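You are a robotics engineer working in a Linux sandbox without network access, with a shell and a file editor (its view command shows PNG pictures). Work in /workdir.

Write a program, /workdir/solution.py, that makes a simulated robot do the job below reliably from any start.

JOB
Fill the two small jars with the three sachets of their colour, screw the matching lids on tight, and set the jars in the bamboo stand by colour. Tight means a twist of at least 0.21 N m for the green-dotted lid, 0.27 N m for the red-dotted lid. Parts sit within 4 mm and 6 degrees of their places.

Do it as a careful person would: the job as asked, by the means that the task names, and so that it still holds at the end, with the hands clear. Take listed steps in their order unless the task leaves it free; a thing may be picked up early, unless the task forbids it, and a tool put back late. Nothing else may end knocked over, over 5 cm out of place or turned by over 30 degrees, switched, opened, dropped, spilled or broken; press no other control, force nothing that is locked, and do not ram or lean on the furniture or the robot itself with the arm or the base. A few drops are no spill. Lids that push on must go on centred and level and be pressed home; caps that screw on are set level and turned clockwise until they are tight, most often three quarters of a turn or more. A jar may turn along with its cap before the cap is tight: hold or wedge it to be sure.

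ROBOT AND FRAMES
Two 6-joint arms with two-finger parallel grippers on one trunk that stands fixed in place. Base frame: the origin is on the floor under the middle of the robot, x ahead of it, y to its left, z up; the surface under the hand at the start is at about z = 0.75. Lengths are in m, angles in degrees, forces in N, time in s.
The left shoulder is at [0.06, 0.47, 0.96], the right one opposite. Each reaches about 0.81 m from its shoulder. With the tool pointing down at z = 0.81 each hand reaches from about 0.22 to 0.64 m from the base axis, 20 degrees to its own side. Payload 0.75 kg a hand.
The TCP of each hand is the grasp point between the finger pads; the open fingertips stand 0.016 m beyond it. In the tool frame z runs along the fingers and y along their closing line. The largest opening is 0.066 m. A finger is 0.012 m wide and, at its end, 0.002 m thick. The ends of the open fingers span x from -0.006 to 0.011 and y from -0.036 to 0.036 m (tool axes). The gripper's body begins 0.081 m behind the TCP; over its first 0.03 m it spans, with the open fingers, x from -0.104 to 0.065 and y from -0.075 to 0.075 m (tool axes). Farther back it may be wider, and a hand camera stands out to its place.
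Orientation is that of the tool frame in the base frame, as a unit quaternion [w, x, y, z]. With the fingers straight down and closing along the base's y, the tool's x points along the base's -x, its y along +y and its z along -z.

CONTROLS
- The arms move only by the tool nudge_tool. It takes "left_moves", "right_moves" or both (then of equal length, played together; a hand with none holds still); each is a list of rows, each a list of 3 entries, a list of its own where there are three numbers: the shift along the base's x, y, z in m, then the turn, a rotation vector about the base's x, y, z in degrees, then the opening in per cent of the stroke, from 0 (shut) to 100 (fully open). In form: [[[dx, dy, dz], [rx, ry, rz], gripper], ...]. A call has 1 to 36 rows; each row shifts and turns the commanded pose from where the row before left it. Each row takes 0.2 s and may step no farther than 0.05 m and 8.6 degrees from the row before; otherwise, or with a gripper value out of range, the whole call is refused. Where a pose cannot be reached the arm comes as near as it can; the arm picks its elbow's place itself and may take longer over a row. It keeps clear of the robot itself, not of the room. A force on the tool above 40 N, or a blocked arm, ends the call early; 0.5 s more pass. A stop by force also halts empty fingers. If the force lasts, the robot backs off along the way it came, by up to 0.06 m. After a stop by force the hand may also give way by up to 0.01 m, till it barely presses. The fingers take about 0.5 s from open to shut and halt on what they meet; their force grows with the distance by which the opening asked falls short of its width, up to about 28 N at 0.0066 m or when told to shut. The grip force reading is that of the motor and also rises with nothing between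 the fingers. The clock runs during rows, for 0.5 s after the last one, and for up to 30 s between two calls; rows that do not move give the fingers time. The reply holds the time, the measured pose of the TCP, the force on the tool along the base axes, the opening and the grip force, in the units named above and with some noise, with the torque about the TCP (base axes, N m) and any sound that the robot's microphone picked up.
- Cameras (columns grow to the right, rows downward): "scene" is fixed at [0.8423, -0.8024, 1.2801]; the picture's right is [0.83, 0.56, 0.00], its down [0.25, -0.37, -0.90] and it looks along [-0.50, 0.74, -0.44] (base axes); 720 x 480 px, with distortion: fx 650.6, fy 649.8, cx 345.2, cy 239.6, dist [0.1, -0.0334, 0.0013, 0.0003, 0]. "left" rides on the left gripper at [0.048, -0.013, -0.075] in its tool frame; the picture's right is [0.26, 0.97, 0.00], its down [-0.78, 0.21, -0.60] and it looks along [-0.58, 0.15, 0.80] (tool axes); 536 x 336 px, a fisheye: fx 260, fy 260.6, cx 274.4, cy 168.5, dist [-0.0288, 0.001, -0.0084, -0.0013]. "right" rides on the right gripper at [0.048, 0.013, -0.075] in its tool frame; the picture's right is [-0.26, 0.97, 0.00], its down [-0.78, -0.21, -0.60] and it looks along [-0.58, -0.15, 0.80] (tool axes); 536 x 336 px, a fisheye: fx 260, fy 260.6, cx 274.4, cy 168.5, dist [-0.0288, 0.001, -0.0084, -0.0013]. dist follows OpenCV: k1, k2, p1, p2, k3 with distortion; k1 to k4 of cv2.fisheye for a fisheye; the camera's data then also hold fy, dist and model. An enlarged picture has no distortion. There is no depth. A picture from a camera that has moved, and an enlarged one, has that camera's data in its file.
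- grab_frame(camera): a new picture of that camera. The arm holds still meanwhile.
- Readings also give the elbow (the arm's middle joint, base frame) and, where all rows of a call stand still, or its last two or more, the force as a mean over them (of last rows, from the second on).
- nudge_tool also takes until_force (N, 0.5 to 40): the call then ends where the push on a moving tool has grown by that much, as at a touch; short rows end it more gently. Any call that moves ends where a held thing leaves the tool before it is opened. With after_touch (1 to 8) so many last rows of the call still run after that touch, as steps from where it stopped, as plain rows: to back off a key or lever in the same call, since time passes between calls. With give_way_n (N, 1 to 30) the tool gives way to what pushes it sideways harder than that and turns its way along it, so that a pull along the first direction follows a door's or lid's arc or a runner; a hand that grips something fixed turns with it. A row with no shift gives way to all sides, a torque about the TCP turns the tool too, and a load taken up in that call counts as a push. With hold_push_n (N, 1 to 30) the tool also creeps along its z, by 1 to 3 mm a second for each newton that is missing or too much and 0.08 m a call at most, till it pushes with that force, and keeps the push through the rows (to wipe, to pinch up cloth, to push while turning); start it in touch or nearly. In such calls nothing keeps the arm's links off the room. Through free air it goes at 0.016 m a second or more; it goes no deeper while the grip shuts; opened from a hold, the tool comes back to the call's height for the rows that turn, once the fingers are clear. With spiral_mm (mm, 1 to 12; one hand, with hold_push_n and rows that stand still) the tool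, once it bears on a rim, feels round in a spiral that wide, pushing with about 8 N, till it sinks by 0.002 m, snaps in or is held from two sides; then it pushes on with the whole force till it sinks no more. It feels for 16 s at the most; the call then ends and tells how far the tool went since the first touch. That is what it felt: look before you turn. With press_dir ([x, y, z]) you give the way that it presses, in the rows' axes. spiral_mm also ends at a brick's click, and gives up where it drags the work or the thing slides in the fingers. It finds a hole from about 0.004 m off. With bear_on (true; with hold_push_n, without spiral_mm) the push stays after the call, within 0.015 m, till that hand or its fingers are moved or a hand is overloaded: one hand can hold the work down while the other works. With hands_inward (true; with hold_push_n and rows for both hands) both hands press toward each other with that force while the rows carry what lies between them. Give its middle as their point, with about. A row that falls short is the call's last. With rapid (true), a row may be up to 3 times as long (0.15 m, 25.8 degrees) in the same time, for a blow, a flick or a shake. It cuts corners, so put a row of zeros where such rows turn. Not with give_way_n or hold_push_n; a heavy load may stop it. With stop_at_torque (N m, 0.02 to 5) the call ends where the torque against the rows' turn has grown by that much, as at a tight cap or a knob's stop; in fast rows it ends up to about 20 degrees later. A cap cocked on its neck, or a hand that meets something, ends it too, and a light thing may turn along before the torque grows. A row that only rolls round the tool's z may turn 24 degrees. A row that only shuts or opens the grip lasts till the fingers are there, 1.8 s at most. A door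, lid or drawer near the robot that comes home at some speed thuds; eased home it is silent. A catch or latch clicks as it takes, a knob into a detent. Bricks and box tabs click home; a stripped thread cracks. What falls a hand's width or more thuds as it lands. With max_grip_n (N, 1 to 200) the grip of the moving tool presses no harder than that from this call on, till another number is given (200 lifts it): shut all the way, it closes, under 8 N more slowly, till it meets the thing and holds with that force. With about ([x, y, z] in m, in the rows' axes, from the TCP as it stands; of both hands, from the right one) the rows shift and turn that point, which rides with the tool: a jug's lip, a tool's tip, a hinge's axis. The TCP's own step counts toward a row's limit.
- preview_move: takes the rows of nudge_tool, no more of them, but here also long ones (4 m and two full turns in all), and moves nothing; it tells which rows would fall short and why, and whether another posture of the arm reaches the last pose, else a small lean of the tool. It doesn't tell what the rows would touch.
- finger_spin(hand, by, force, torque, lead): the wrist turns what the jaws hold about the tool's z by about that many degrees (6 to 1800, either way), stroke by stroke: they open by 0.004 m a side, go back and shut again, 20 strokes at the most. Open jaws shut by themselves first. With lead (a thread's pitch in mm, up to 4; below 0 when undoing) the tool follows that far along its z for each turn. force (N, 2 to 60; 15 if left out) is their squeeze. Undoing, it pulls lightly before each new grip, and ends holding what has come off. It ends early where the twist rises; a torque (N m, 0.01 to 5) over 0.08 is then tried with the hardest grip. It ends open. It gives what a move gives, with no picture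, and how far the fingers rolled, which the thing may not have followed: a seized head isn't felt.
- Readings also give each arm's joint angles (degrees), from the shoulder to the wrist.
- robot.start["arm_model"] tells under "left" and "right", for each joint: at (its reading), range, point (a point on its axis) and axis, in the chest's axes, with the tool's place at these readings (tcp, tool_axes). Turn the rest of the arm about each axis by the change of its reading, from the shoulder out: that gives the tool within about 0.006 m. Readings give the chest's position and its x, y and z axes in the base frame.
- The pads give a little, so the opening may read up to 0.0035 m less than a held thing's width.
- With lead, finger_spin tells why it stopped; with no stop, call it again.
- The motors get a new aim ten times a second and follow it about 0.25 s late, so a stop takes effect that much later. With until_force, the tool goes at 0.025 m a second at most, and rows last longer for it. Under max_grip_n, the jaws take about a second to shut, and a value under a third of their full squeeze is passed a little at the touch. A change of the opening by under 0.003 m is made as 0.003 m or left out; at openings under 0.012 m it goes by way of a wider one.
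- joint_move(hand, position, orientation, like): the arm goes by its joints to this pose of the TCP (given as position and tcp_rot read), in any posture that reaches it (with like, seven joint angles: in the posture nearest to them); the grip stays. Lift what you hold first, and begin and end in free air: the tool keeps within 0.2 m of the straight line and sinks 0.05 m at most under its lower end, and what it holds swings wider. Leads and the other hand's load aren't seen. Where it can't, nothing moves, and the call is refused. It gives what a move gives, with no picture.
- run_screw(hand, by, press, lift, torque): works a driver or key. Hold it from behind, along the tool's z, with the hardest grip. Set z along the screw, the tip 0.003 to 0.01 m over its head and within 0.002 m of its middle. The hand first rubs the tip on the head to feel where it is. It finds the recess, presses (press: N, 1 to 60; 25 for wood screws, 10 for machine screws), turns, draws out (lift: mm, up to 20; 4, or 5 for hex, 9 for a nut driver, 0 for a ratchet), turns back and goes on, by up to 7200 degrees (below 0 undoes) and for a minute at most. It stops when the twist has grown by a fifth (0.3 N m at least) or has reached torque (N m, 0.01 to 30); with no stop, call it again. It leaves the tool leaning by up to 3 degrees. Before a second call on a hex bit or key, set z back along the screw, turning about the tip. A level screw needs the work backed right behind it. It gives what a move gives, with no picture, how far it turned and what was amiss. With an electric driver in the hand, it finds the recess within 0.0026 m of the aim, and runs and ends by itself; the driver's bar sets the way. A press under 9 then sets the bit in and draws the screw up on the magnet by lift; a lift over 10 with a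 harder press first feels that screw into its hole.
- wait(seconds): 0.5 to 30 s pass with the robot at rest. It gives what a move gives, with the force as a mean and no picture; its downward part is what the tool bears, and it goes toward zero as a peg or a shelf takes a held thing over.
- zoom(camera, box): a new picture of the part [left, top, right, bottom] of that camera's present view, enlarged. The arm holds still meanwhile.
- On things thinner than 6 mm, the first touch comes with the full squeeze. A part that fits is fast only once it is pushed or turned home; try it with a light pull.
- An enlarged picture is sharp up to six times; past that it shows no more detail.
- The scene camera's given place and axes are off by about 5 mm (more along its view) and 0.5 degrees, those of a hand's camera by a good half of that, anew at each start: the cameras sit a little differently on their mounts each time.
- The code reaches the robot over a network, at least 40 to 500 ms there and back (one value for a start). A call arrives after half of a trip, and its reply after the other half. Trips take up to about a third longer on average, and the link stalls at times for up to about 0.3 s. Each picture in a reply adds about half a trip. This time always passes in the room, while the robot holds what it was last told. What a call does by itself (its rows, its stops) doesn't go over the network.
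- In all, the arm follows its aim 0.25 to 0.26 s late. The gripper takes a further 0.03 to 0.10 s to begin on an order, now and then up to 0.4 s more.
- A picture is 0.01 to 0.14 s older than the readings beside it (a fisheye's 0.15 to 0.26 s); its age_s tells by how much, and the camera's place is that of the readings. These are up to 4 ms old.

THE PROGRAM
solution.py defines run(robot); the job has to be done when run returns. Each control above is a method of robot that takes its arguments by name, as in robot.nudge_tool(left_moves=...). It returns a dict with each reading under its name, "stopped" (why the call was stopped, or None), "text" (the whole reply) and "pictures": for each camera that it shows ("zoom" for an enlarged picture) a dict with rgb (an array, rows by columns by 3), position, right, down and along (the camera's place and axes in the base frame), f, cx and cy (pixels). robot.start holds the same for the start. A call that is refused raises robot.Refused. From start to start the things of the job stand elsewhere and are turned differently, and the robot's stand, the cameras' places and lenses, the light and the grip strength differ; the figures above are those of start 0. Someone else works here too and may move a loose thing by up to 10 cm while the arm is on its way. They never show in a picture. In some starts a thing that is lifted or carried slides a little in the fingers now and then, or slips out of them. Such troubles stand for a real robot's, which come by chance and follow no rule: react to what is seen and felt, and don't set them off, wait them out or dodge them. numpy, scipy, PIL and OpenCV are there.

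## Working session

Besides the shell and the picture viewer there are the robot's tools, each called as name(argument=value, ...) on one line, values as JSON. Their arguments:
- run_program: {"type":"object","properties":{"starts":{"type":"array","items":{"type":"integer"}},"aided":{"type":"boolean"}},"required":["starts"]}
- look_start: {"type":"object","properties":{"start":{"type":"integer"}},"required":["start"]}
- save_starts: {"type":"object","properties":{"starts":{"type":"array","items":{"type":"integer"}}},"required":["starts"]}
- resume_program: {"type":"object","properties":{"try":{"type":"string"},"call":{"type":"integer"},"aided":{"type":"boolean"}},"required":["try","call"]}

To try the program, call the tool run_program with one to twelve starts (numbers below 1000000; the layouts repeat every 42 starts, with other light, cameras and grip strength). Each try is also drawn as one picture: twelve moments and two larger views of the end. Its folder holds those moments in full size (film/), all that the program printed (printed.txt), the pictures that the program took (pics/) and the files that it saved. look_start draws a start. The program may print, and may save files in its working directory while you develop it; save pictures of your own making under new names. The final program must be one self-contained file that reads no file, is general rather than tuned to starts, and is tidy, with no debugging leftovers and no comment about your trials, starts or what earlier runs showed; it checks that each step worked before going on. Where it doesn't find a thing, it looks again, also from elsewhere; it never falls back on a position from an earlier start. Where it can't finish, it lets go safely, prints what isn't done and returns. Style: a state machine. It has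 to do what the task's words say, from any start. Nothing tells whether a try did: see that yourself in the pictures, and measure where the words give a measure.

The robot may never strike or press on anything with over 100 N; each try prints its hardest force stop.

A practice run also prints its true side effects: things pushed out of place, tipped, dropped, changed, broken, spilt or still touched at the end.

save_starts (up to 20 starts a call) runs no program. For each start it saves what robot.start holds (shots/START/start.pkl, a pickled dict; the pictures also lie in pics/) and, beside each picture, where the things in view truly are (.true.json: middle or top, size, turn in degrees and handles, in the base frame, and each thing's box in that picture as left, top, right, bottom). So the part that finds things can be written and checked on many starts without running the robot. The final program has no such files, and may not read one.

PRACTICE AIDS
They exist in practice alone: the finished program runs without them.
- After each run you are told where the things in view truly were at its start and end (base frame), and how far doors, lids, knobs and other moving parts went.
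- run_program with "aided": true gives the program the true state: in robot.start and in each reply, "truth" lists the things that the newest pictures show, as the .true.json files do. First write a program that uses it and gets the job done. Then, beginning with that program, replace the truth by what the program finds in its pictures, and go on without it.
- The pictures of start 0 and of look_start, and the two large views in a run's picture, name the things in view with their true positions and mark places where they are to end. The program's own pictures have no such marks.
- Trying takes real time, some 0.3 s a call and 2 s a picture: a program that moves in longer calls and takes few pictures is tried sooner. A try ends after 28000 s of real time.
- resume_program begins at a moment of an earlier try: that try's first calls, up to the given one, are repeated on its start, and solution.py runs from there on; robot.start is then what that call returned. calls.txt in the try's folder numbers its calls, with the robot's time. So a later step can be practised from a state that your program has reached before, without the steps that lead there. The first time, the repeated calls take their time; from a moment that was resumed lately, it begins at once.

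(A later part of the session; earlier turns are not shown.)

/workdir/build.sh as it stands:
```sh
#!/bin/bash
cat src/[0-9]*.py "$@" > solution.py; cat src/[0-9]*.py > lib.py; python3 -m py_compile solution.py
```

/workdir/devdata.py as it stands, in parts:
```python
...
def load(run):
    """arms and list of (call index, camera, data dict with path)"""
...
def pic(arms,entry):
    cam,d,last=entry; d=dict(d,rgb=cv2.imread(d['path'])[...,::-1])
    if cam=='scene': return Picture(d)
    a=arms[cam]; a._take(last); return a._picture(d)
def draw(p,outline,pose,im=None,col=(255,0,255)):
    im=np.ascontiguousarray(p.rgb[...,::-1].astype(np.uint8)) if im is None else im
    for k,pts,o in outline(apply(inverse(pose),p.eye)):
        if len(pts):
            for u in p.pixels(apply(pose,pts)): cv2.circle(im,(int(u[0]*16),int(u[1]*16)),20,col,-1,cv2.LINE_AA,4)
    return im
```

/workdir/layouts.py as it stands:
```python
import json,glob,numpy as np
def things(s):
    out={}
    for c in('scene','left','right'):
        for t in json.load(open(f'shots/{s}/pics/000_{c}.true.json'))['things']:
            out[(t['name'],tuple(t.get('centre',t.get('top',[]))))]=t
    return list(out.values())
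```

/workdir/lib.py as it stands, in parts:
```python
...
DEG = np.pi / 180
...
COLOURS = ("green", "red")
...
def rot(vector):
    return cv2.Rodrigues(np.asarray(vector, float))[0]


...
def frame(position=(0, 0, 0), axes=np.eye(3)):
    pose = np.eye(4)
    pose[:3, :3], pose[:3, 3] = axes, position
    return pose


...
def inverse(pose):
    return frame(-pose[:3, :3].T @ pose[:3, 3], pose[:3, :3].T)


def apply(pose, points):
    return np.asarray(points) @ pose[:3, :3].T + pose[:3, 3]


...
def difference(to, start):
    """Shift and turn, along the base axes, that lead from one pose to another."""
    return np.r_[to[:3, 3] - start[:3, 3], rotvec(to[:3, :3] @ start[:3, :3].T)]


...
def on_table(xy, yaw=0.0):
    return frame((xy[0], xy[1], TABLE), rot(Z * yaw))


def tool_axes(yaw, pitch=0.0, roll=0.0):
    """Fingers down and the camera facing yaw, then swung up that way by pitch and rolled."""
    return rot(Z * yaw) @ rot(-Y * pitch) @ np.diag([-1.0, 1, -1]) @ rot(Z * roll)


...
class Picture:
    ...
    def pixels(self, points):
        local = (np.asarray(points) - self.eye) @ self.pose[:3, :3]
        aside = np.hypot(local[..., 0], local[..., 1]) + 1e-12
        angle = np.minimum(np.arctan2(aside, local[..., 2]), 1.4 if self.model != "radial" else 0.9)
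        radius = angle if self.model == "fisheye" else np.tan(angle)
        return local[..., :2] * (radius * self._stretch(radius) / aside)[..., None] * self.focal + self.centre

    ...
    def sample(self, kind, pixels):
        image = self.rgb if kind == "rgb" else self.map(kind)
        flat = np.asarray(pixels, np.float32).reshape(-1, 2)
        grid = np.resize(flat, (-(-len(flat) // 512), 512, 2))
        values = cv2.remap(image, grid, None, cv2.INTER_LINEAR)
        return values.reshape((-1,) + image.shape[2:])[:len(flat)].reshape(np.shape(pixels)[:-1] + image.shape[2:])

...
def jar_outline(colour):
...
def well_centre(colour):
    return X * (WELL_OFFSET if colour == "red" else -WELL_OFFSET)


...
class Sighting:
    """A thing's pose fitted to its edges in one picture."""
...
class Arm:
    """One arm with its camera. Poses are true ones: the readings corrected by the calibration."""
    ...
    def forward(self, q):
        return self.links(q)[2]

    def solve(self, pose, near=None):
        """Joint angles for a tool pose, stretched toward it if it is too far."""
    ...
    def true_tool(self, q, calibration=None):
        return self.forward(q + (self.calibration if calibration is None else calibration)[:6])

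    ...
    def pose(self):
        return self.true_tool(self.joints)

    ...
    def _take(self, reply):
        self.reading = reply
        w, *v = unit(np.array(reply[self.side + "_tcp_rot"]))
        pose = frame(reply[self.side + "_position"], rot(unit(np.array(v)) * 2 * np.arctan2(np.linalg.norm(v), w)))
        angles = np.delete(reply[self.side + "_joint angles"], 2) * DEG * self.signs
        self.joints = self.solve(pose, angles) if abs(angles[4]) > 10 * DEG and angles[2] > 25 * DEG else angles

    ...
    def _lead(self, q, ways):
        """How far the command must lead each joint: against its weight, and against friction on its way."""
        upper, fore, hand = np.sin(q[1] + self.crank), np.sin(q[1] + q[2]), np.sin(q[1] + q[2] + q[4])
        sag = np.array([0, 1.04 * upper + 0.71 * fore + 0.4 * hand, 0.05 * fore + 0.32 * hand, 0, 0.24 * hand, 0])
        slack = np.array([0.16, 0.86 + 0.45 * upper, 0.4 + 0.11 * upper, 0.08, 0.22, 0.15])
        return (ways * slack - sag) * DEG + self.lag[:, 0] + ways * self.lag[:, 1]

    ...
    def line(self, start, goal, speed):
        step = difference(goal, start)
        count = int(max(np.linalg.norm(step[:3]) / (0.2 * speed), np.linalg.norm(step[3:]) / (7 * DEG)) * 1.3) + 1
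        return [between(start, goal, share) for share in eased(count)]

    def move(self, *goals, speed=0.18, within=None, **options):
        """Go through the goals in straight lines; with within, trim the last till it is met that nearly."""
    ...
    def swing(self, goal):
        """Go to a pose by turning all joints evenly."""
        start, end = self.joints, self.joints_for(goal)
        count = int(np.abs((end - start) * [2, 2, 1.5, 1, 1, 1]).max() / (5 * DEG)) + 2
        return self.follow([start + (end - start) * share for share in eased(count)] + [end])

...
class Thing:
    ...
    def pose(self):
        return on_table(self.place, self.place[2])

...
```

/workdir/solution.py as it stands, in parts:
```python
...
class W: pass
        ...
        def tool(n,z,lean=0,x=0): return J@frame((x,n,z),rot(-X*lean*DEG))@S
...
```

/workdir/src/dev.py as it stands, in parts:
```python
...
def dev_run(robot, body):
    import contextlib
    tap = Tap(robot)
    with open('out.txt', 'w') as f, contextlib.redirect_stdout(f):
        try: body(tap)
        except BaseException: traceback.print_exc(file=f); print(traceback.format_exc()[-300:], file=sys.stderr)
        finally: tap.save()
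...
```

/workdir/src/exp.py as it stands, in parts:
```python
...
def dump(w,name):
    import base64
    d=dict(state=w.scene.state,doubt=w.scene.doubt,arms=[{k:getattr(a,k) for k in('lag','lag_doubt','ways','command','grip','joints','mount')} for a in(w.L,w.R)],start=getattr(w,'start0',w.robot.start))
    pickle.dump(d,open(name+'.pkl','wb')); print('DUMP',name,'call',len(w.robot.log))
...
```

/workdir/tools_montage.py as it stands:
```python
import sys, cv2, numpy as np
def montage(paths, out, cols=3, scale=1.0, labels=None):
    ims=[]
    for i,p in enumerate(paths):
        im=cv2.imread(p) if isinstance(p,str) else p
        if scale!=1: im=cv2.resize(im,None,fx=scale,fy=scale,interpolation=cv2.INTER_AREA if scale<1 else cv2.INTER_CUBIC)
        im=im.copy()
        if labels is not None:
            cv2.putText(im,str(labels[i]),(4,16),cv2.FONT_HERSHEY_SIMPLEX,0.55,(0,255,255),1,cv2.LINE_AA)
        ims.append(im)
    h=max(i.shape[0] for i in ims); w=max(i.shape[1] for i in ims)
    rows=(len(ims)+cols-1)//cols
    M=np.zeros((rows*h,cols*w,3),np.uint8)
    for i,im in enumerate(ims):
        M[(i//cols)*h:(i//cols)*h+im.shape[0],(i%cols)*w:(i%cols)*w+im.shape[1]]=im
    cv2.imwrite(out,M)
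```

```bash
cd /workdir
cat > an19.py <<'E'
from devdata import *
rows=[]
for run in('014_start2','015_start2'):
    arms,pics,log,start=load('runs/'+run)
    for n,k,r in log:
        if 'left_position' not in r: continue
        for s,a in arms.items():
            q0=a.joints.copy(); c0=a.solve(a.command,q0); t0=a.reading['time_s']; mv=k.get(s+'_moves')
            for d,t,g in mv or []: a.command=frame(a.command[:3,3]+d,rot(np.array(t)*DEG)@a.command[:3,:3])
            a._take(r); q1=a.joints; c1=a.solve(a.command,q1)
            rows.append((s,len(mv or []),r['time_s']-t0,q0,q1,c0,c1,a._lead(q1,np.zeros(6)),a._lead(q1,np.ones(6))-a._lead(q1,np.zeros(6))))
pickle.dump(rows,open('tmp/lagrows.pkl','wb'))
for s in('left','right'):
  for j in range(6):
    big=[];small=[]
    for S,n,dt,q0,q1,c0,c1,sag,sl in rows:
        if S!=s or n==0 or abs(q1[4])<15*DEG: continue
        d=(q1-q0)[j]/DEG; x=((c1-q1-sag)[j])/DEG; w=np.sign(d)
        if abs(d)>1 and n>4: big.append((w,x,sl[j]/DEG))
        elif n<=4 and abs(c1[j]-c0[j])>0.1*DEG: w=np.sign(c1[j]-c0[j]); small.append((w,d*w,(c1-q0-sag)[j]/DEG,sl[j]/DEG))
    big=np.array(big); small=np.array(small)
    A=np.c_[np.ones(len(big)),big[:,0]]; co=np.linalg.lstsq(A,big[:,1]-big[:,0]*big[:,2],rcond=None)[0]; res=big[:,1]-big[:,0]*big[:,2]-A@co
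    e=(small[:,2]-co[0])*small[:,0]-small[:,3]-co[1]
    print(s,j,'big n',len(big),'off,extra',co,'slack %.2f'%big[:,2].mean(),'sd %.2f'%res.std(),'| small n',len(small),'fit',np.polyfit(e,small[:,1],1),'sd %.2f'%np.std(small[:,1]-np.polyval(np.polyfit(e,small[:,1],1),e)))
    if j in(1,2): o=np.argsort(e); print('   e',e[o][::2]); print('   d',small[o,1][::2])
E
python3 an19.py
```

```text
left 0 big n 40 off,extra [0.01 0.  ] slack 0.16 sd 0.12 | small n 44 fit [1.   0.04] sd 0.13
left 1 big n 68 off,extra [-0.04 -0.38] slack 1.06 sd 0.74 | small n 73 fit [ 0.87 -0.27] sd 0.28
   e [-0.37  0.1   0.17  0.31  0.34  0.37  0.41  0.43  0.44  0.48  0.5   0.54  0.56  0.57  0.6   0.66  0.7   0.71  0.75  0.78  0.81  0.82  0.88  0.9   1.01  1.02  1.07  1.17  1.23  1.55  1.78  2.07  3.39  3.71  4.12  4.25
  4.33]
   d [ 0.02  0.13  0.19  0.33 -0.01 -0.    0.02  0.    0.21  0.22  0.1   0.35  0.22 -0.03  0.08 -0.09 -0.    0.03  0.15  0.15  0.16  0.37  0.43  0.12  0.78  0.4   0.76  0.6   1.05  0.54  1.01  2.17  2.53  3.35  3.48  3.27
  3.79]
left 2 big n 84 off,extra [ 0.28 -0.19] slack 0.45 sd 0.46 | small n 82 fit [ 1.03 -0.14] sd 0.43
   e [-0.29 -0.05  0.01  0.04  0.18  0.21  0.26  0.28  0.29  0.3   0.3   0.31  0.34  0.36  0.38  0.41  0.42  0.46  0.51  0.54  0.58  0.65  0.74  0.81  0.84  0.94  1.01  1.07  1.34  1.59  1.85  3.34  3.85  4.42  5.51  5.76
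  6.02  7.2   7.63  8.94 13.09]
   d [ 0.15  0.93  0.    0.47  0.55  0.62  0.22  0.27  0.02  0.1   0.25  0.26 -0.02  0.47  0.28  0.22  0.11  0.03  0.53  0.47  0.64  0.43  0.34  0.98  1.08  0.44  0.94  0.93  0.57  1.07  0.73  3.02  4.56  3.42  5.82  5.41
  5.51  8.44  7.09  9.08 13.55]
left 3 big n 71 off,extra [-0.16  0.2 ] slack 0.08 sd 0.30 | small n 81 fit [0.87 0.27] sd 0.46
left 4 big n 83 off,extra [-0.04 -0.09] slack 0.22 sd 0.29 | small n 76 fit [ 1.03 -0.08] sd 0.35
left 5 big n 77 off,extra [0.25 0.14] slack 0.15 sd 0.26 | small n 72 fit [1.13 0.15] sd 0.43
right 0 big n 22 off,extra [-0.05 -0.04] slack 0.16 sd 0.14 | small n 10 fit [0.72 0.05] sd 0.07
right 1 big n 34 off,extra [ 0.06 -0.34] slack 1.03 sd 0.60 | small n 12 fit [ 1.   -0.16] sd 0.23
   e [ 0.16  0.28  0.53  0.7   0.88 15.57]
   d [ 0.25  0.61  0.43  0.48  0.63 15.48]
right 2 big n 31 off,extra [ 0.   -0.12] slack 0.44 sd 0.33 | small n 11 fit [0.68 0.1 ] sd 0.29
   e [-0.27  0.41  0.48  0.6   0.81  2.12]
   d [0.1  0.78 0.74 0.11 0.4  1.75]
right 3 big n 14 off,extra [ 0.05 -0.03] slack 0.08 sd 0.25 | small n 10 fit [0.69 0.09] sd 0.24
right 4 big n 35 off,extra [-0.04 -0.  ] slack 0.22 sd 0.31 | small n 13 fit [0.99 0.03] sd 0.19
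right 5 big n 19 off,extra [-0.02 -0.05] slack 0.15 sd 0.16 | small n 7 fit [0.32 0.15] sd 0.25
```

```bash
cd /workdir && cat > body.py <<'E'
def body(robot):
    L,R=Arm(robot,'left'),Arm(robot,'right'); rng=np.random.default_rng(int(robot.start['left_position'][0]*1e4))
    data=[]
    for gl,gr in((frame((0.36,0.08,0.98),tool_axes(-60*DEG,35*DEG)),frame((0.42,-0.33,0.96),tool_axes(20*DEG,0))),(frame((0.36,0.15,0.97),tool_axes(-85*DEG,35*DEG)),frame((0.38,-0.15,0.97),tool_axes(50*DEG,65*DEG)))):
        L.move(gl); R.swing(gr); R._take(R.reading); L._take(R.reading)
        home={a:a.joints.copy() for a in(L,R)}
        for i in range(70):
            rows={}; rec={}; n=2 if i%10<7 else 5
            for a in(L,R):
                q=a.joints; sl=a._lead(q,np.ones(6))-a._lead(q,np.zeros(6))
                way=np.where(np.abs(q-home[a])>0.8*DEG,np.sign(home[a]-q),rng.choice([-1,1],6)); ex=rng.uniform(-0.3,0.6,6)*DEG
                c=q+a._lead(q,np.zeros(6))+way*(sl+ex); p=a.forward(c); d=difference(p,a.command); m=1 if n==2 else 4
                rec[a]=(a.side,n,q.copy(),a.solve(a.command,q),c); a.command=p
                rows[a.side+'_moves']=[[(d[:3]/m).tolist(),(d[3:]/m/DEG).tolist(),100]]*m+[[[0,0,0],[0,0,0],100]]
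            r=robot.nudge_tool(**rows)
            for a in(L,R): a._take(r); data.append(rec[a]+(a.joints.copy(),r['time_s'],np.delete(r[a.side+'_joint angles'],2)*DEG*a.signs))
    pickle.dump(data,open('data.pkl','wb'))
def run(robot): dev_run(robot,body)
E
./build.sh src/dev.py src/exp.py body.py
```

```text
(no output)
```

run_program(starts=[2,4], aided=true)

```text
start 2: the program ran to its end; ended at 207 s after 144 calls; force stops 0; side effects: none; picture: runs/016_start2/film.png
truly, at the start (base frame, m): bamboo jar stand middle [0.472, -0.125, 0.762], turned 147.0 degrees; small jar middle [0.501, -0.362, 0.817], turned 7.0 degrees; slim tea sachet middle [0.362, 0.201, 0.816], turned -85.0 degrees; slim tea sachet middle [0.371, 0.09, 0.816], turned -85.0 degrees; slim tea sachet middle [0.41, 0.149, 0.816], turned -85.0 degrees; small jar middle [0.495, -0.266, 0.817], turned 0.0 degrees; slim tea sachet middle [0.367, 0.146, 0.816], turned -85.0 degrees; slim tea sachet middle [0.406, 0.205, 0.816], turned -85.0 degrees; slim tea sachet middle [0.415, 0.094, 0.816], turned -85.0 degrees; green-dotted lid middle [0.345, -0.265, 0.758], turned -90.0 degrees; red-dotted lid middle [0.337, -0.35, 0.758], turned -96.0 degrees; sachet rack middle [0.389, 0.147, 0.775], turned -85.0 degrees; kitchen scale tare button middle [0.557, 0.04, 0.769], slid to -0.0 (shut 0.0, open 0.002); kitchen scale middle [0.64, 0.1, 0.759], turned -87.0 degrees
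truly, at the end (base frame, m): bamboo jar stand middle [0.472, -0.125, 0.762], turned 147.0 degrees; small jar middle [0.501, -0.362, 0.817], turned 7.0 degrees; slim tea sachet middle [0.362, 0.201, 0.816], turned -85.0 degrees; slim tea sachet middle [0.371, 0.09, 0.816], turned -85.0 degrees; slim tea sachet middle [0.41, 0.149, 0.816], turned -85.0 degrees; small jar middle [0.495, -0.266, 0.817], turned 0.0 degrees; slim tea sachet middle [0.367, 0.146, 0.816], turned -85.0 degrees; slim tea sachet middle [0.406, 0.205, 0.816], turned -85.0 degrees; slim tea sachet middle [0.415, 0.094, 0.816], turned -85.0 degrees; green-dotted lid middle [0.345, -0.265, 0.758], turned -90.0 degrees; red-dotted lid middle [0.337, -0.35, 0.758], turned -96.0 degrees; sachet rack middle [0.389, 0.147, 0.775], turned -85.0 degrees; kitchen scale tare button middle [0.557, 0.04, 0.769], slid to -0.0 (shut 0.0, open 0.002); kitchen scale middle [0.64, 0.1, 0.759], turned -87.0 degrees; cereal bowl middle [0.63, -0.33, 0.784], turned -90.0 degrees; big white box middle [0.641, 0.415, 0.827], turned -92.0 degrees
truly, parts that move: kitchen scale tare button slides from 0 (shut) to 2 (open) mm: -0 at the start, -0 to -0 on the way, -0 at the end

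start 4: the program ran to its end; ended at 200 s after 144 calls; force stops 0; side effects: none; picture: runs/016_start4/film.png
truly, at the start (base frame, m): bamboo jar stand middle [0.397, -0.088, 0.762], turned 28.0 degrees; small jar middle [0.427, -0.328, 0.817], turned -71.0 degrees; slim tea sachet middle [0.374, 0.177, 0.816], turned -97.0 degrees; slim tea sachet middle [0.36, 0.066, 0.816], turned -97.0 degrees; slim tea sachet middle [0.411, 0.116, 0.816], turned -97.0 degrees; small jar middle [0.473, -0.22, 0.817], turned 3.0 degrees; slim tea sachet middle [0.367, 0.122, 0.816], turned -97.0 degrees; slim tea sachet middle [0.418, 0.172, 0.816], turned -97.0 degrees; slim tea sachet middle [0.403, 0.061, 0.816], turned -97.0 degrees; green-dotted lid middle [0.339, -0.216, 0.758], turned -85.0 degrees; red-dotted lid middle [0.345, -0.315, 0.758], turned -90.0 degrees; sachet rack middle [0.389, 0.119, 0.775], turned -97.0 degrees; kitchen scale tare button middle [0.557, 0.09, 0.769], slid to -0.0 (shut 0.0, open 0.002); cereal bowl middle [0.63, -0.28, 0.784], turned -90.0 degrees; kitchen scale middle [0.64, 0.15, 0.759], turned -87.0 degrees
truly, at the end (base frame, m): bamboo jar stand middle [0.397, -0.088, 0.762], turned 28.0 degrees; small jar middle [0.427, -0.328, 0.817], turned -71.0 degrees; slim tea sachet middle [0.374, 0.177, 0.816], turned -97.0 degrees; slim tea sachet middle [0.36, 0.066, 0.816], turned -97.0 degrees; slim tea sachet middle [0.411, 0.116, 0.816], turned -97.0 degrees; small jar middle [0.473, -0.22, 0.817], turned 3.0 degrees; slim tea sachet middle [0.367, 0.122, 0.816], turned -97.0 degrees; slim tea sachet middle [0.418, 0.172, 0.816], turned -97.0 degrees; slim tea sachet middle [0.403, 0.061, 0.816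], turned -97.0 degrees; green-dotted lid middle [0.339, -0.216, 0.758], turned -85.0 degrees; red-dotted lid middle [0.345, -0.315, 0.758], turned -90.0 degrees; sachet rack middle [0.389, 0.119, 0.775], turned -97.0 degrees; kitchen scale tare button middle [0.557, 0.09, 0.769], slid to -0.0 (shut 0.0, open 0.002); cereal bowl middle [0.63, -0.28, 0.784], turned -90.0 degrees; kitchen scale middle [0.64, 0.15, 0.759], turned -87.0 degrees
truly, parts that move: kitchen scale tare button slides from 0 (shut) to 2 (open) mm: -0 at the start, -0 to -0 on the way, -0 at the end
```

```bash
cd /workdir && cat > plot.py <<'E'
import cv2,numpy as np
def scatter(x,y,c=None,xr=None,yr=None,title='',size=(260,220)):
    im=np.full((size[1],size[0],3),255,np.uint8); xr=xr or (min(x),max(x)); yr=yr or (min(y),max(y))
    P=lambda a,b:(int((a-xr[0])/(xr[1]-xr[0])*(size[0]-1)),int((yr[1]-b)/(yr[1]-yr[0])*(size[1]-1)))
    cv2.line(im,P(xr[0],0),P(xr[1],0),(200,200,200)); cv2.line(im,P(0,yr[0]),P(0,yr[1]),(200,200,200))
    for i,(a,b) in enumerate(zip(x,y)): cv2.circle(im,P(a,b),2,[(200,0,0),(0,0,220),(0,150,0),(0,160,230)][int(c[i])%4 if c is not None else 0],-1)
    cv2.putText(im,title,(3,12),0,.4,(0,0,0)); cv2.putText(im,'x %.2g..%.2g y %.2g..%.2g'%(*xr,*yr),(3,size[1]-4),0,.35,(0,0,0)); cv2.rectangle(im,(0,0),(size[0]-1,size[1]-1),(0,0,0)); return im
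E
cat > an20.py <<'E'
from devdata import *
from plot import scatter
from tools_montage import montage
ims=[]
for st in(2,4):
    run=f'runs/016_start{st}'; arms,_,_,_=load(run); D=pickle.load(open(run+'/data.pkl','rb'))
    for s,a in arms.items():
        d=[r for r in D if r[0]==s]
        x=np.array([r[4]-r[2]-a._lead(r[2],np.zeros(6)) for r in d])/DEG; y=np.array([r[5]-r[2] for r in d])/DEG
        c=[(i>=70)*2+(r[1]>2) for i,r in enumerate(d)]
        print(st,s,'pose-joints vs read joints sd',np.std([r[5]-r[7] for r in d],0)/DEG)
        for j in range(6): ims.append(scatter(x[:,j],y[:,j],c,(-2,2) if j==1 else (-1.2,1.2),(-1,1),f'{st} {s} j{j}'))
montage(ims,'tmp/m.png',6)
E
python3 an20.py
```

```text
2 left pose-joints vs read joints sd [0.04 0.04 0.06 0.1  0.08 0.11]
2 right pose-joints vs read joints sd [0.04 0.05 0.05 0.17 0.07 0.16]
4 left pose-joints vs read joints sd [0.04 0.04 0.06 0.1  0.09 0.11]
4 right pose-joints vs read joints sd [0.05 0.05 0.05 0.22 0.07 0.19]
```

View /workdir/tmp/m.png

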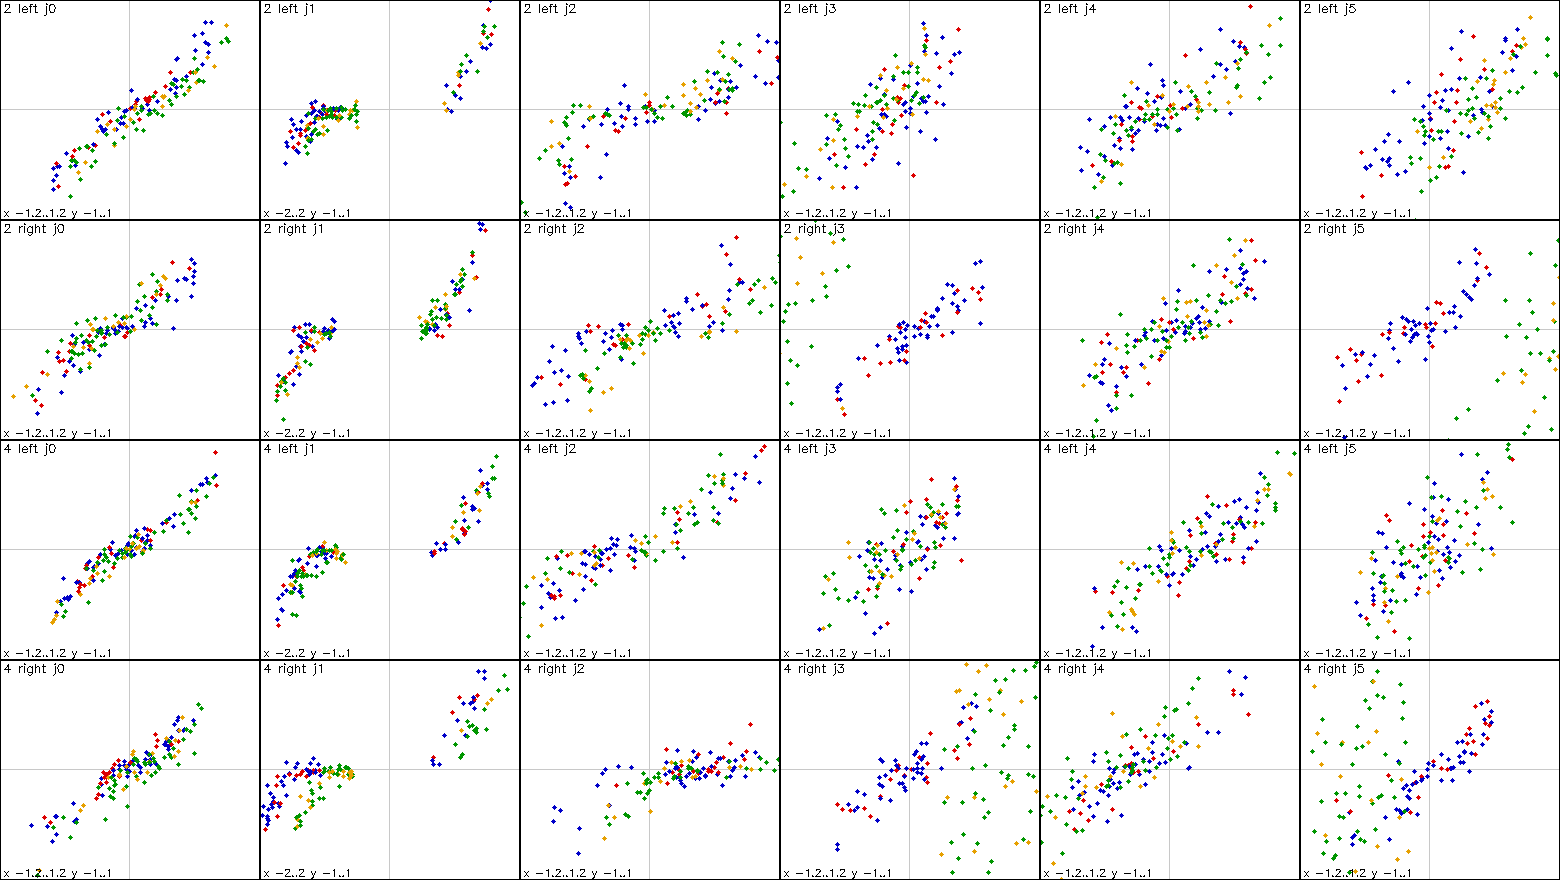

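```bash
cd /workdir && cat > an21.py <<'E'
from devdata import *
from plot import scatter
from tools_montage import montage
ims=[]
for st in(2,4):
    run=f'runs/016_start{st}'; arms,_,_,_=load(run); D=pickle.load(open(run+'/data.pkl','rb'))
    for s,a in arms.items():
        d=[r for r in D if r[0]==s]
        q=np.array([r[7] for r in d]); c=np.array([r[4] for r in d]); sag=np.array([a._lead(r[7],np.zeros(6)) for r in d])
        lag=(c-q-sag)[1:]/DEG; y=np.diff(q,axis=0)/DEG
        for j in range(6):
            col=np.where(y[:,j]>0.18,0,np.where(y[:,j]<-0.18,1,3))
            ims.append(scatter(np.arange(len(y)),lag[:,j],col,None,(-2,2) if j==1 else (-1.2,1.2),f'{st} {s} j{j}'))
montage(ims,'tmp/m.png',6)
E
python3 an21.py
```

```text
(no output)
```

View /workdir/tmp/m.png

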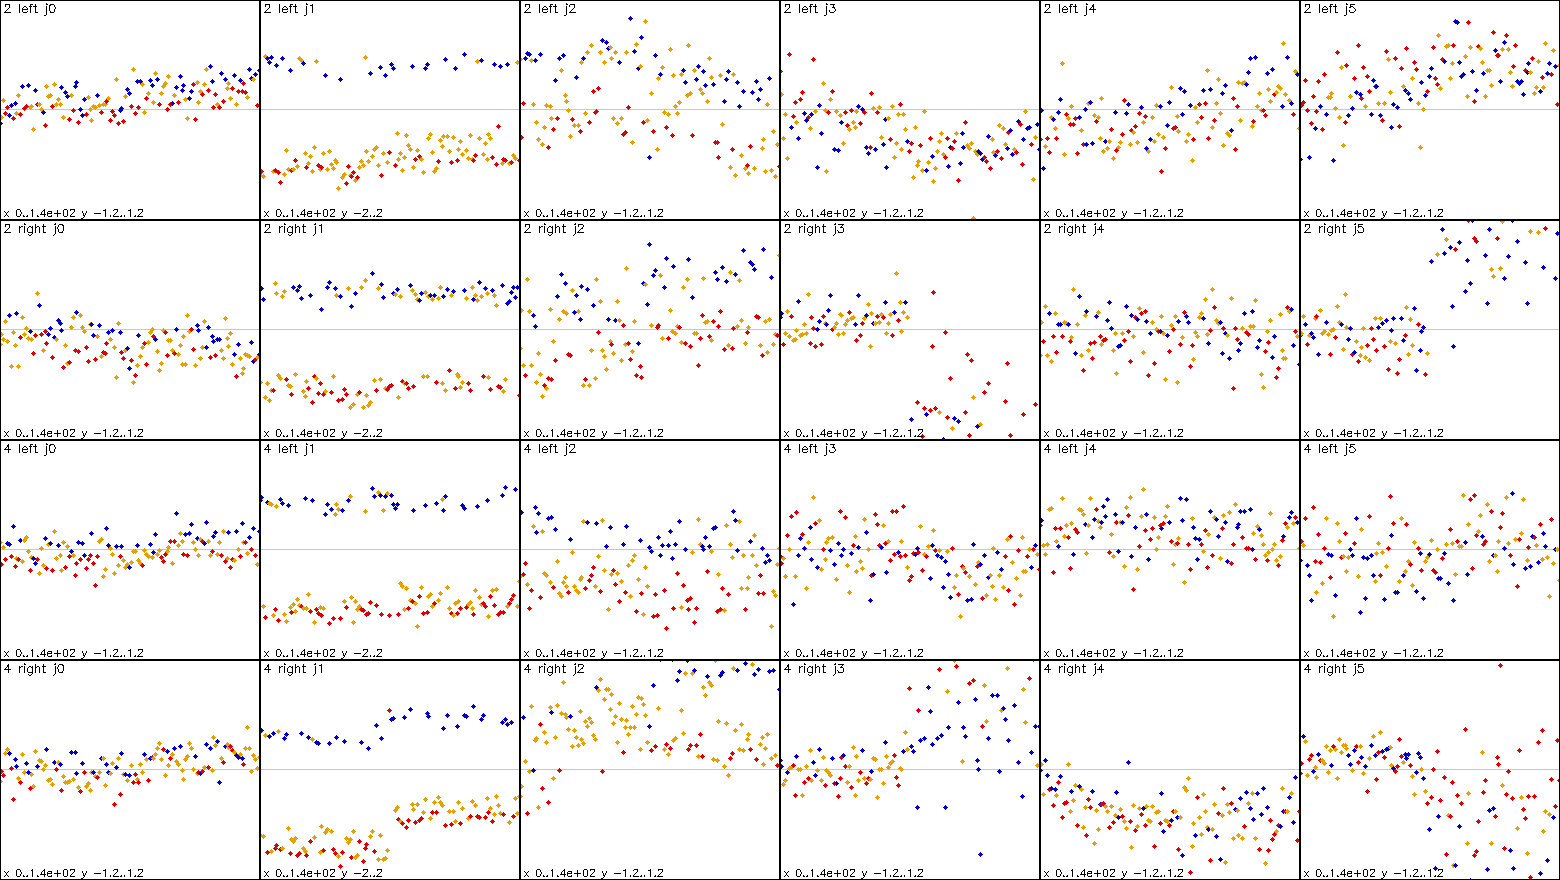

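```bash
cd /workdir && cat > an22.py <<'E'
from devdata import *
from scipy.spatial.transform import Rotation as Ro
def variant(name):
    out=[]
    for st in(2,4):
        run=f'runs/016_start{st}'; arms,_,log,_=load(run)
        for s,a in arms.items():
            c=a.command.copy(); Q=[];C=[]
            for n,k,r in log:
                mv=k.get(s+'_moves') or []; c0=c.copy()
                for d,t,g in mv:
                    d=np.array(d); t=np.array(t)
                    if name=='row1mm': d=np.round(d,3)
                    if name=='row.1mm': d=np.round(d,4)
                    if name=='row.1deg': t=np.round(t,1)
                    c=frame(c[:3,3]+d,rot(t*DEG)@c[:3,:3])
                if name=='call1mm': c[:3,3]=c0[:3,3]+np.round(c[:3,3]-c0[:3,3],3)
                if name=='call.1mm': c[:3,3]=c0[:3,3]+np.round(c[:3,3]-c0[:3,3],4)
                if name=='quat': c[:3,:3]=Ro.from_quat(np.round(Ro.from_matrix(c[:3,:3]).as_quat(),3)).as_matrix()
                a._take(r); q=np.delete(r[s+'_joint angles'],2)*DEG*a.signs; Q.append(q); C.append(a.solve(c,q))
            Q=np.array(Q);C=np.array(C); lag=(C-Q)[1:]/DEG; y=np.diff(Q,axis=0)/DEG; row=[]
            for j in range(6):
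                m=(np.abs(y[:,j])>0.18)&(np.arange(len(y))>2)&(np.arange(len(y))<71)
                A=np.c_[np.ones(m.sum()),np.sign(y[m,j]),y[m,j]]; row.append(np.std(lag[m,j]-A@np.linalg.lstsq(A,lag[m,j],rcond=None)[0]))
            out.append(row)
    print(name,np.round(np.mean(out,0),3).tolist())
for n in('none','row1mm','row.1mm','row.1deg','call1mm','call.1mm','quat'): variant(n)
E
python3 an22.py; python3 - <<'E'
import pickle
log=pickle.load(open('/workdir/runs/016_start2/log.pkl','rb')); print(log[10][2]['text'][:1500]); print(log[10][2].keys())
E
```

```text
none [0.097, 0.106, 0.191, 0.162, 0.186, 0.196]
row1mm [0.389, 0.444, 0.654, 0.185, 0.42, 0.448]
row.1mm [0.092, 0.102, 0.17, 0.163, 0.176, 0.195]
row.1deg [0.153, 0.133, 0.242, 0.401, 0.288, 0.459]
call1mm [0.182, 0.234, 0.285, 0.197, 0.239, 0.276]
call.1mm [0.097, 0.106, 0.185, 0.161, 0.187, 0.198]
quat [0.114, 0.133, 0.253, 0.256, 0.271, 0.335]
time_s: 18.9
left_position: [0.3607, 0.0805, 0.9688]
left_tcp_rot: [0.244, 0.463, 0.838, -0.156]
left_force: [2.5, -2.2, -6.3]
left_wrist_torque: [-0.22, -0.22, 0.04]
left_opening: 0.066
left_grasp_force: 0.1
left_joint angles: [49.7, 8.9, 0.0, 103.0, 11.4, 35.6, -15.5]
left_elbow: [0.128, 0.3901, 1.247]
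right_position: [0.4179, -0.3247, 0.9531]
right_tcp_rot: [-0.005, -0.184, 0.983, -0.002]
right_force: [12.4, 5.1, 0.5]
right_wrist_torque: [-0.02, 0.34, -0.03]
right_opening: 0.066
right_grasp_force: 0.0
right_joint angles: [22.2, 8.6, 0.0, 99.8, -0.1, 72.2, 1.0]
right_elbow: [0.1559, -0.4311, 1.2479]
left joints allow a turn about the tool's z of: [160.0, -190.0]
right joints allow a turn about the tool's z of: [170.0, -170.0]
chest position: [-0.0001, -0.0001, 0.9601]
chest axes: [[1.0, 0.0, 0.0], [0.0, 1.0, 0.0], [0.0, 0.0, 1.0]]
dict_keys(['stopped', 'text', 'time_s', 'left_position', 'left_tcp_rot', 'left_force', 'left_wrist_torque', 'left_opening', 'left_grasp_force', 'left_joint angles', 'left_elbow', 'right_position', 'right_tcp_rot', 'right_force', 'right_wrist_torque', 'right_opening', 'right_grasp_force', 'right_joint angles', 'right_elbow', "left joints allow a turn about the tool's z of", "right joints allow a turn about the tool's z of", 'chest position', 'chest axes', 'truth', 'pictures'])
```

```bash
cd /workdir
cat > an23.py <<'E'
from devdata import *
from layouts import things
P=[]
for s in range(40):
    st=pickle.load(open(f'shots/{s}/start.pkl','rb')); T=things(s)
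    t=[t for t in T if 'stand' in t['name']][0]; pose=on_table(t['centre'],t['yaw']*DEG)
    w=[apply(pose,well_centre(c))[:2] for c in COLOURS]
    r=[t for t in T if 'rack' in t['name']][0]
    P.append(st['left_position']+st['right_position']+sorted(np.linalg.norm(x-[.06,-.47]) for x in w)+[np.linalg.norm(np.array(r['centre'][:2])-[.06,.47])]+sorted(np.linalg.norm(np.array(t['centre'][:2])-[.06,-.47]) for t in T if t['name']=='small jar'))
P=np.array(P); np.set_printoptions(precision=3)
print('L xyz, R xyz, wells near/far, rack from L, jars near/far'); print(np.percentile(P,[0,10,50,90,100],axis=0)); print(np.sort(P[:,7]))
arms,pics,log,start=load('runs/015_start2'); R=arms['right']
for i,col,tr in((78,'red',14),(87,'red',14),(105,'red',14),(114,'red',12),(134,'red',12),(143,'red',9))+tuple((i,'green',0) for i in pics if 180<i<260 and pics[i][0]=='right'):
    p=pic(arms,pics[i]); tool=R.true_tool(p.joints); H=inverse(frame([-0.006,0,0.085],tool_axes(0,83*DEG)))
    s=Sighting(p,jar_outline(col),tool@H,(0.005,0.002,0.005,0.02,0.15,0.001),(14,6,3)); d=inverse(tool@H)@s.pose
    C=np.linalg.inv(s.information)
    print(i,tr,'cover %.2f'%s.cover,'grip point',(apply(d,Z*0.085)-Z*0.085)*1000,'tilt',d[:2,2]/DEG,'sd pivot %.2f'%(np.sqrt(C[4,4])/DEG))
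E
python3 an23.py
```

```text
L xyz, R xyz, wells near/far, rack from L, jars near/far
[[ 0.276  0.024  0.969  0.261 -0.382  0.97   0.331  0.408  0.379  0.34   0.366]
 [ 0.316  0.06   0.995  0.302 -0.32   0.971  0.471  0.539  0.428  0.388  0.419]
 [ 0.339  0.141  1.02   0.351 -0.164  1.03   0.539  0.595  0.5    0.438  0.483]
 [ 0.378  0.259  1.059  0.399 -0.092  1.082  0.632  0.692  0.566  0.478  0.562]
 [ 0.423  0.715  1.093  0.47  -0.029  1.091  0.669  0.738  0.587  0.523  0.686]]
[0.408 0.529 0.529 0.536 0.54  0.541 0.546 0.551 0.553 0.553 0.554 0.559 0.562 0.564 0.565 0.565 0.581 0.582 0.584 0.593 0.597 0.599 0.607 0.624 0.627 0.634 0.651 0.652 0.66  0.667 0.67  0.677 0.681 0.683 0.686 0.692
 0.695 0.702 0.71  0.738]
78 14 cover 0.70 grip point [ 1.951 -1.805  2.445] tilt [0.217 0.605] sd pivot 0.33
87 14 cover 0.66 grip point [ 1.936 -1.878  2.453] tilt [0.202 0.372] sd pivot 0.38
105 14 cover 0.66 grip point [ 1.982 -1.822  2.512] tilt [0.172 0.489] sd pivot 0.38
114 12 cover 0.68 grip point [ 1.853 -1.842  2.597] tilt [-1.353  0.528] sd pivot 0.39
134 12 cover 0.68 grip point [ 1.737 -1.804  2.473] tilt [-1.288  0.452] sd pivot 0.38
143 9 cover 0.64 grip point [ 1.33  -1.796  2.325] tilt [-4.033  0.534] sd pivot 0.34
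187 0 cover 0.74 grip point [ 1.238 -2.203  1.802] tilt [-0.411  0.091] sd pivot 0.38
196 0 cover 0.72 grip point [ 1.022 -2.08   1.534] tilt [0.107 0.013] sd pivot 0.40
214 0 cover 0.67 grip point [ 1.116 -2.113  1.622] tilt [ 0.004 -0.013] sd pivot 0.40
223 0 cover 0.64 grip point [ 0.726 -2.004  1.214] tilt [-2.864  0.696] sd pivot 0.37
244 0 cover 0.63 grip point [ 0.81  -2.052  1.398] tilt [-3.122  0.718] sd pivot 0.37
253 0 cover 0.74 grip point [ 0.158 -1.946  0.763] tilt [-12.012   1.444] sd pivot 0.29
```

```bash
cd /workdir && cat > an24.py <<'E'
from devdata import *
from tools_montage import montage
def restore(arms,f):
    d=pickle.load(open(f,'rb')); arms['left'].calibration=d['state'][:12]; arms['right'].calibration=d['state'][12:24]; return d
def rect(p,pose,ext=(0.03,-0.02,0.14),k=3.5):
    xs=np.arange(-ext[0],ext[0],0.001/k); zs=np.arange(ext[2],ext[1],-0.001/k)
    P=np.stack(np.broadcast_arrays(xs[None],0,zs[:,None]),-1); u=p.pixels(apply(pose,P)); im=p.sample('rgb',u)[...,::-1].astype(np.uint8).copy()
    for x in(-.018,.018): cv2.line(im,(int((x+ext[0])*k*1000),0),(int((x+ext[0])*k*1000),len(zs)),(255,0,255))
    for z in(0,.01,.11,.12): cv2.line(im,(0,int((ext[2]-z)*k*1000)),(len(xs),int((ext[2]-z)*k*1000)),(255,255,0))
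    return im
ims=[]
arms,pics,log,start=load('runs/014_start2'); restore(arms,'runs/014_start2/ready.pkl')
S=frame(Z*0.108,tool_axes(0,35*DEG))
for i in(90,123,156):
    p=pic(arms,pics[i]); L=arms['left']; L._take(pics[i][2]); ims.append(rect(p,L.pose@inverse(S)))
arms,pics,log,start=load('runs/015_start2'); restore(arms,'runs/015_start2/red.pkl')
S=frame(Z*0.11,tool_axes(0,35*DEG))
for i in(78,105,187,214):
    p=pic(arms,pics[i]); L=arms['left']; L._take(pics[i][2]); ims.append(rect(p,L.pose@inverse(S)))
montage(ims,'tmp/m.png',7)
# stand from above
ims=[]
for run in('014_start2','015_start2'):
    arms,pics,log,start=load('runs/'+run); d=restore(arms,glob.glob('runs/'+run+'/[r]*.pkl')[0]); pose=on_table(d['state'][36:38],d['state'][38])
    for i in pics:
        if pics[i][0]=='scene' or log[i-1][0]!='zoom' or i>60: continue
        p=pic(arms,pics[i]); u=p.pixels(apply(pose,Z*0.015))
        if np.abs(u-268).max()>60: continue
        s=Sighting(p,stand_outline,pose,(0.01,0.01,0.01,0.05,0.05,0.1),(25,10,4))
        if s.cover<0.8: continue
        im=draw(p,stand_outline,s.pose)
        for h in(0,0.024): cv2.polylines(im,[(p.pixels(apply(s.pose,np.array([(1,1,0),(1,-1,0),(-1,-1,0),(-1,1,0)])*[.088,.042,0]+Z*h))*16).astype(np.int32)],True,(255,0,0),1,cv2.LINE_AA,4)
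        ims.append(im)
montage(ims[:6],'tmp/m2.png',3,0.9)
E
python3 an24.py
```

```text
(no output)
```

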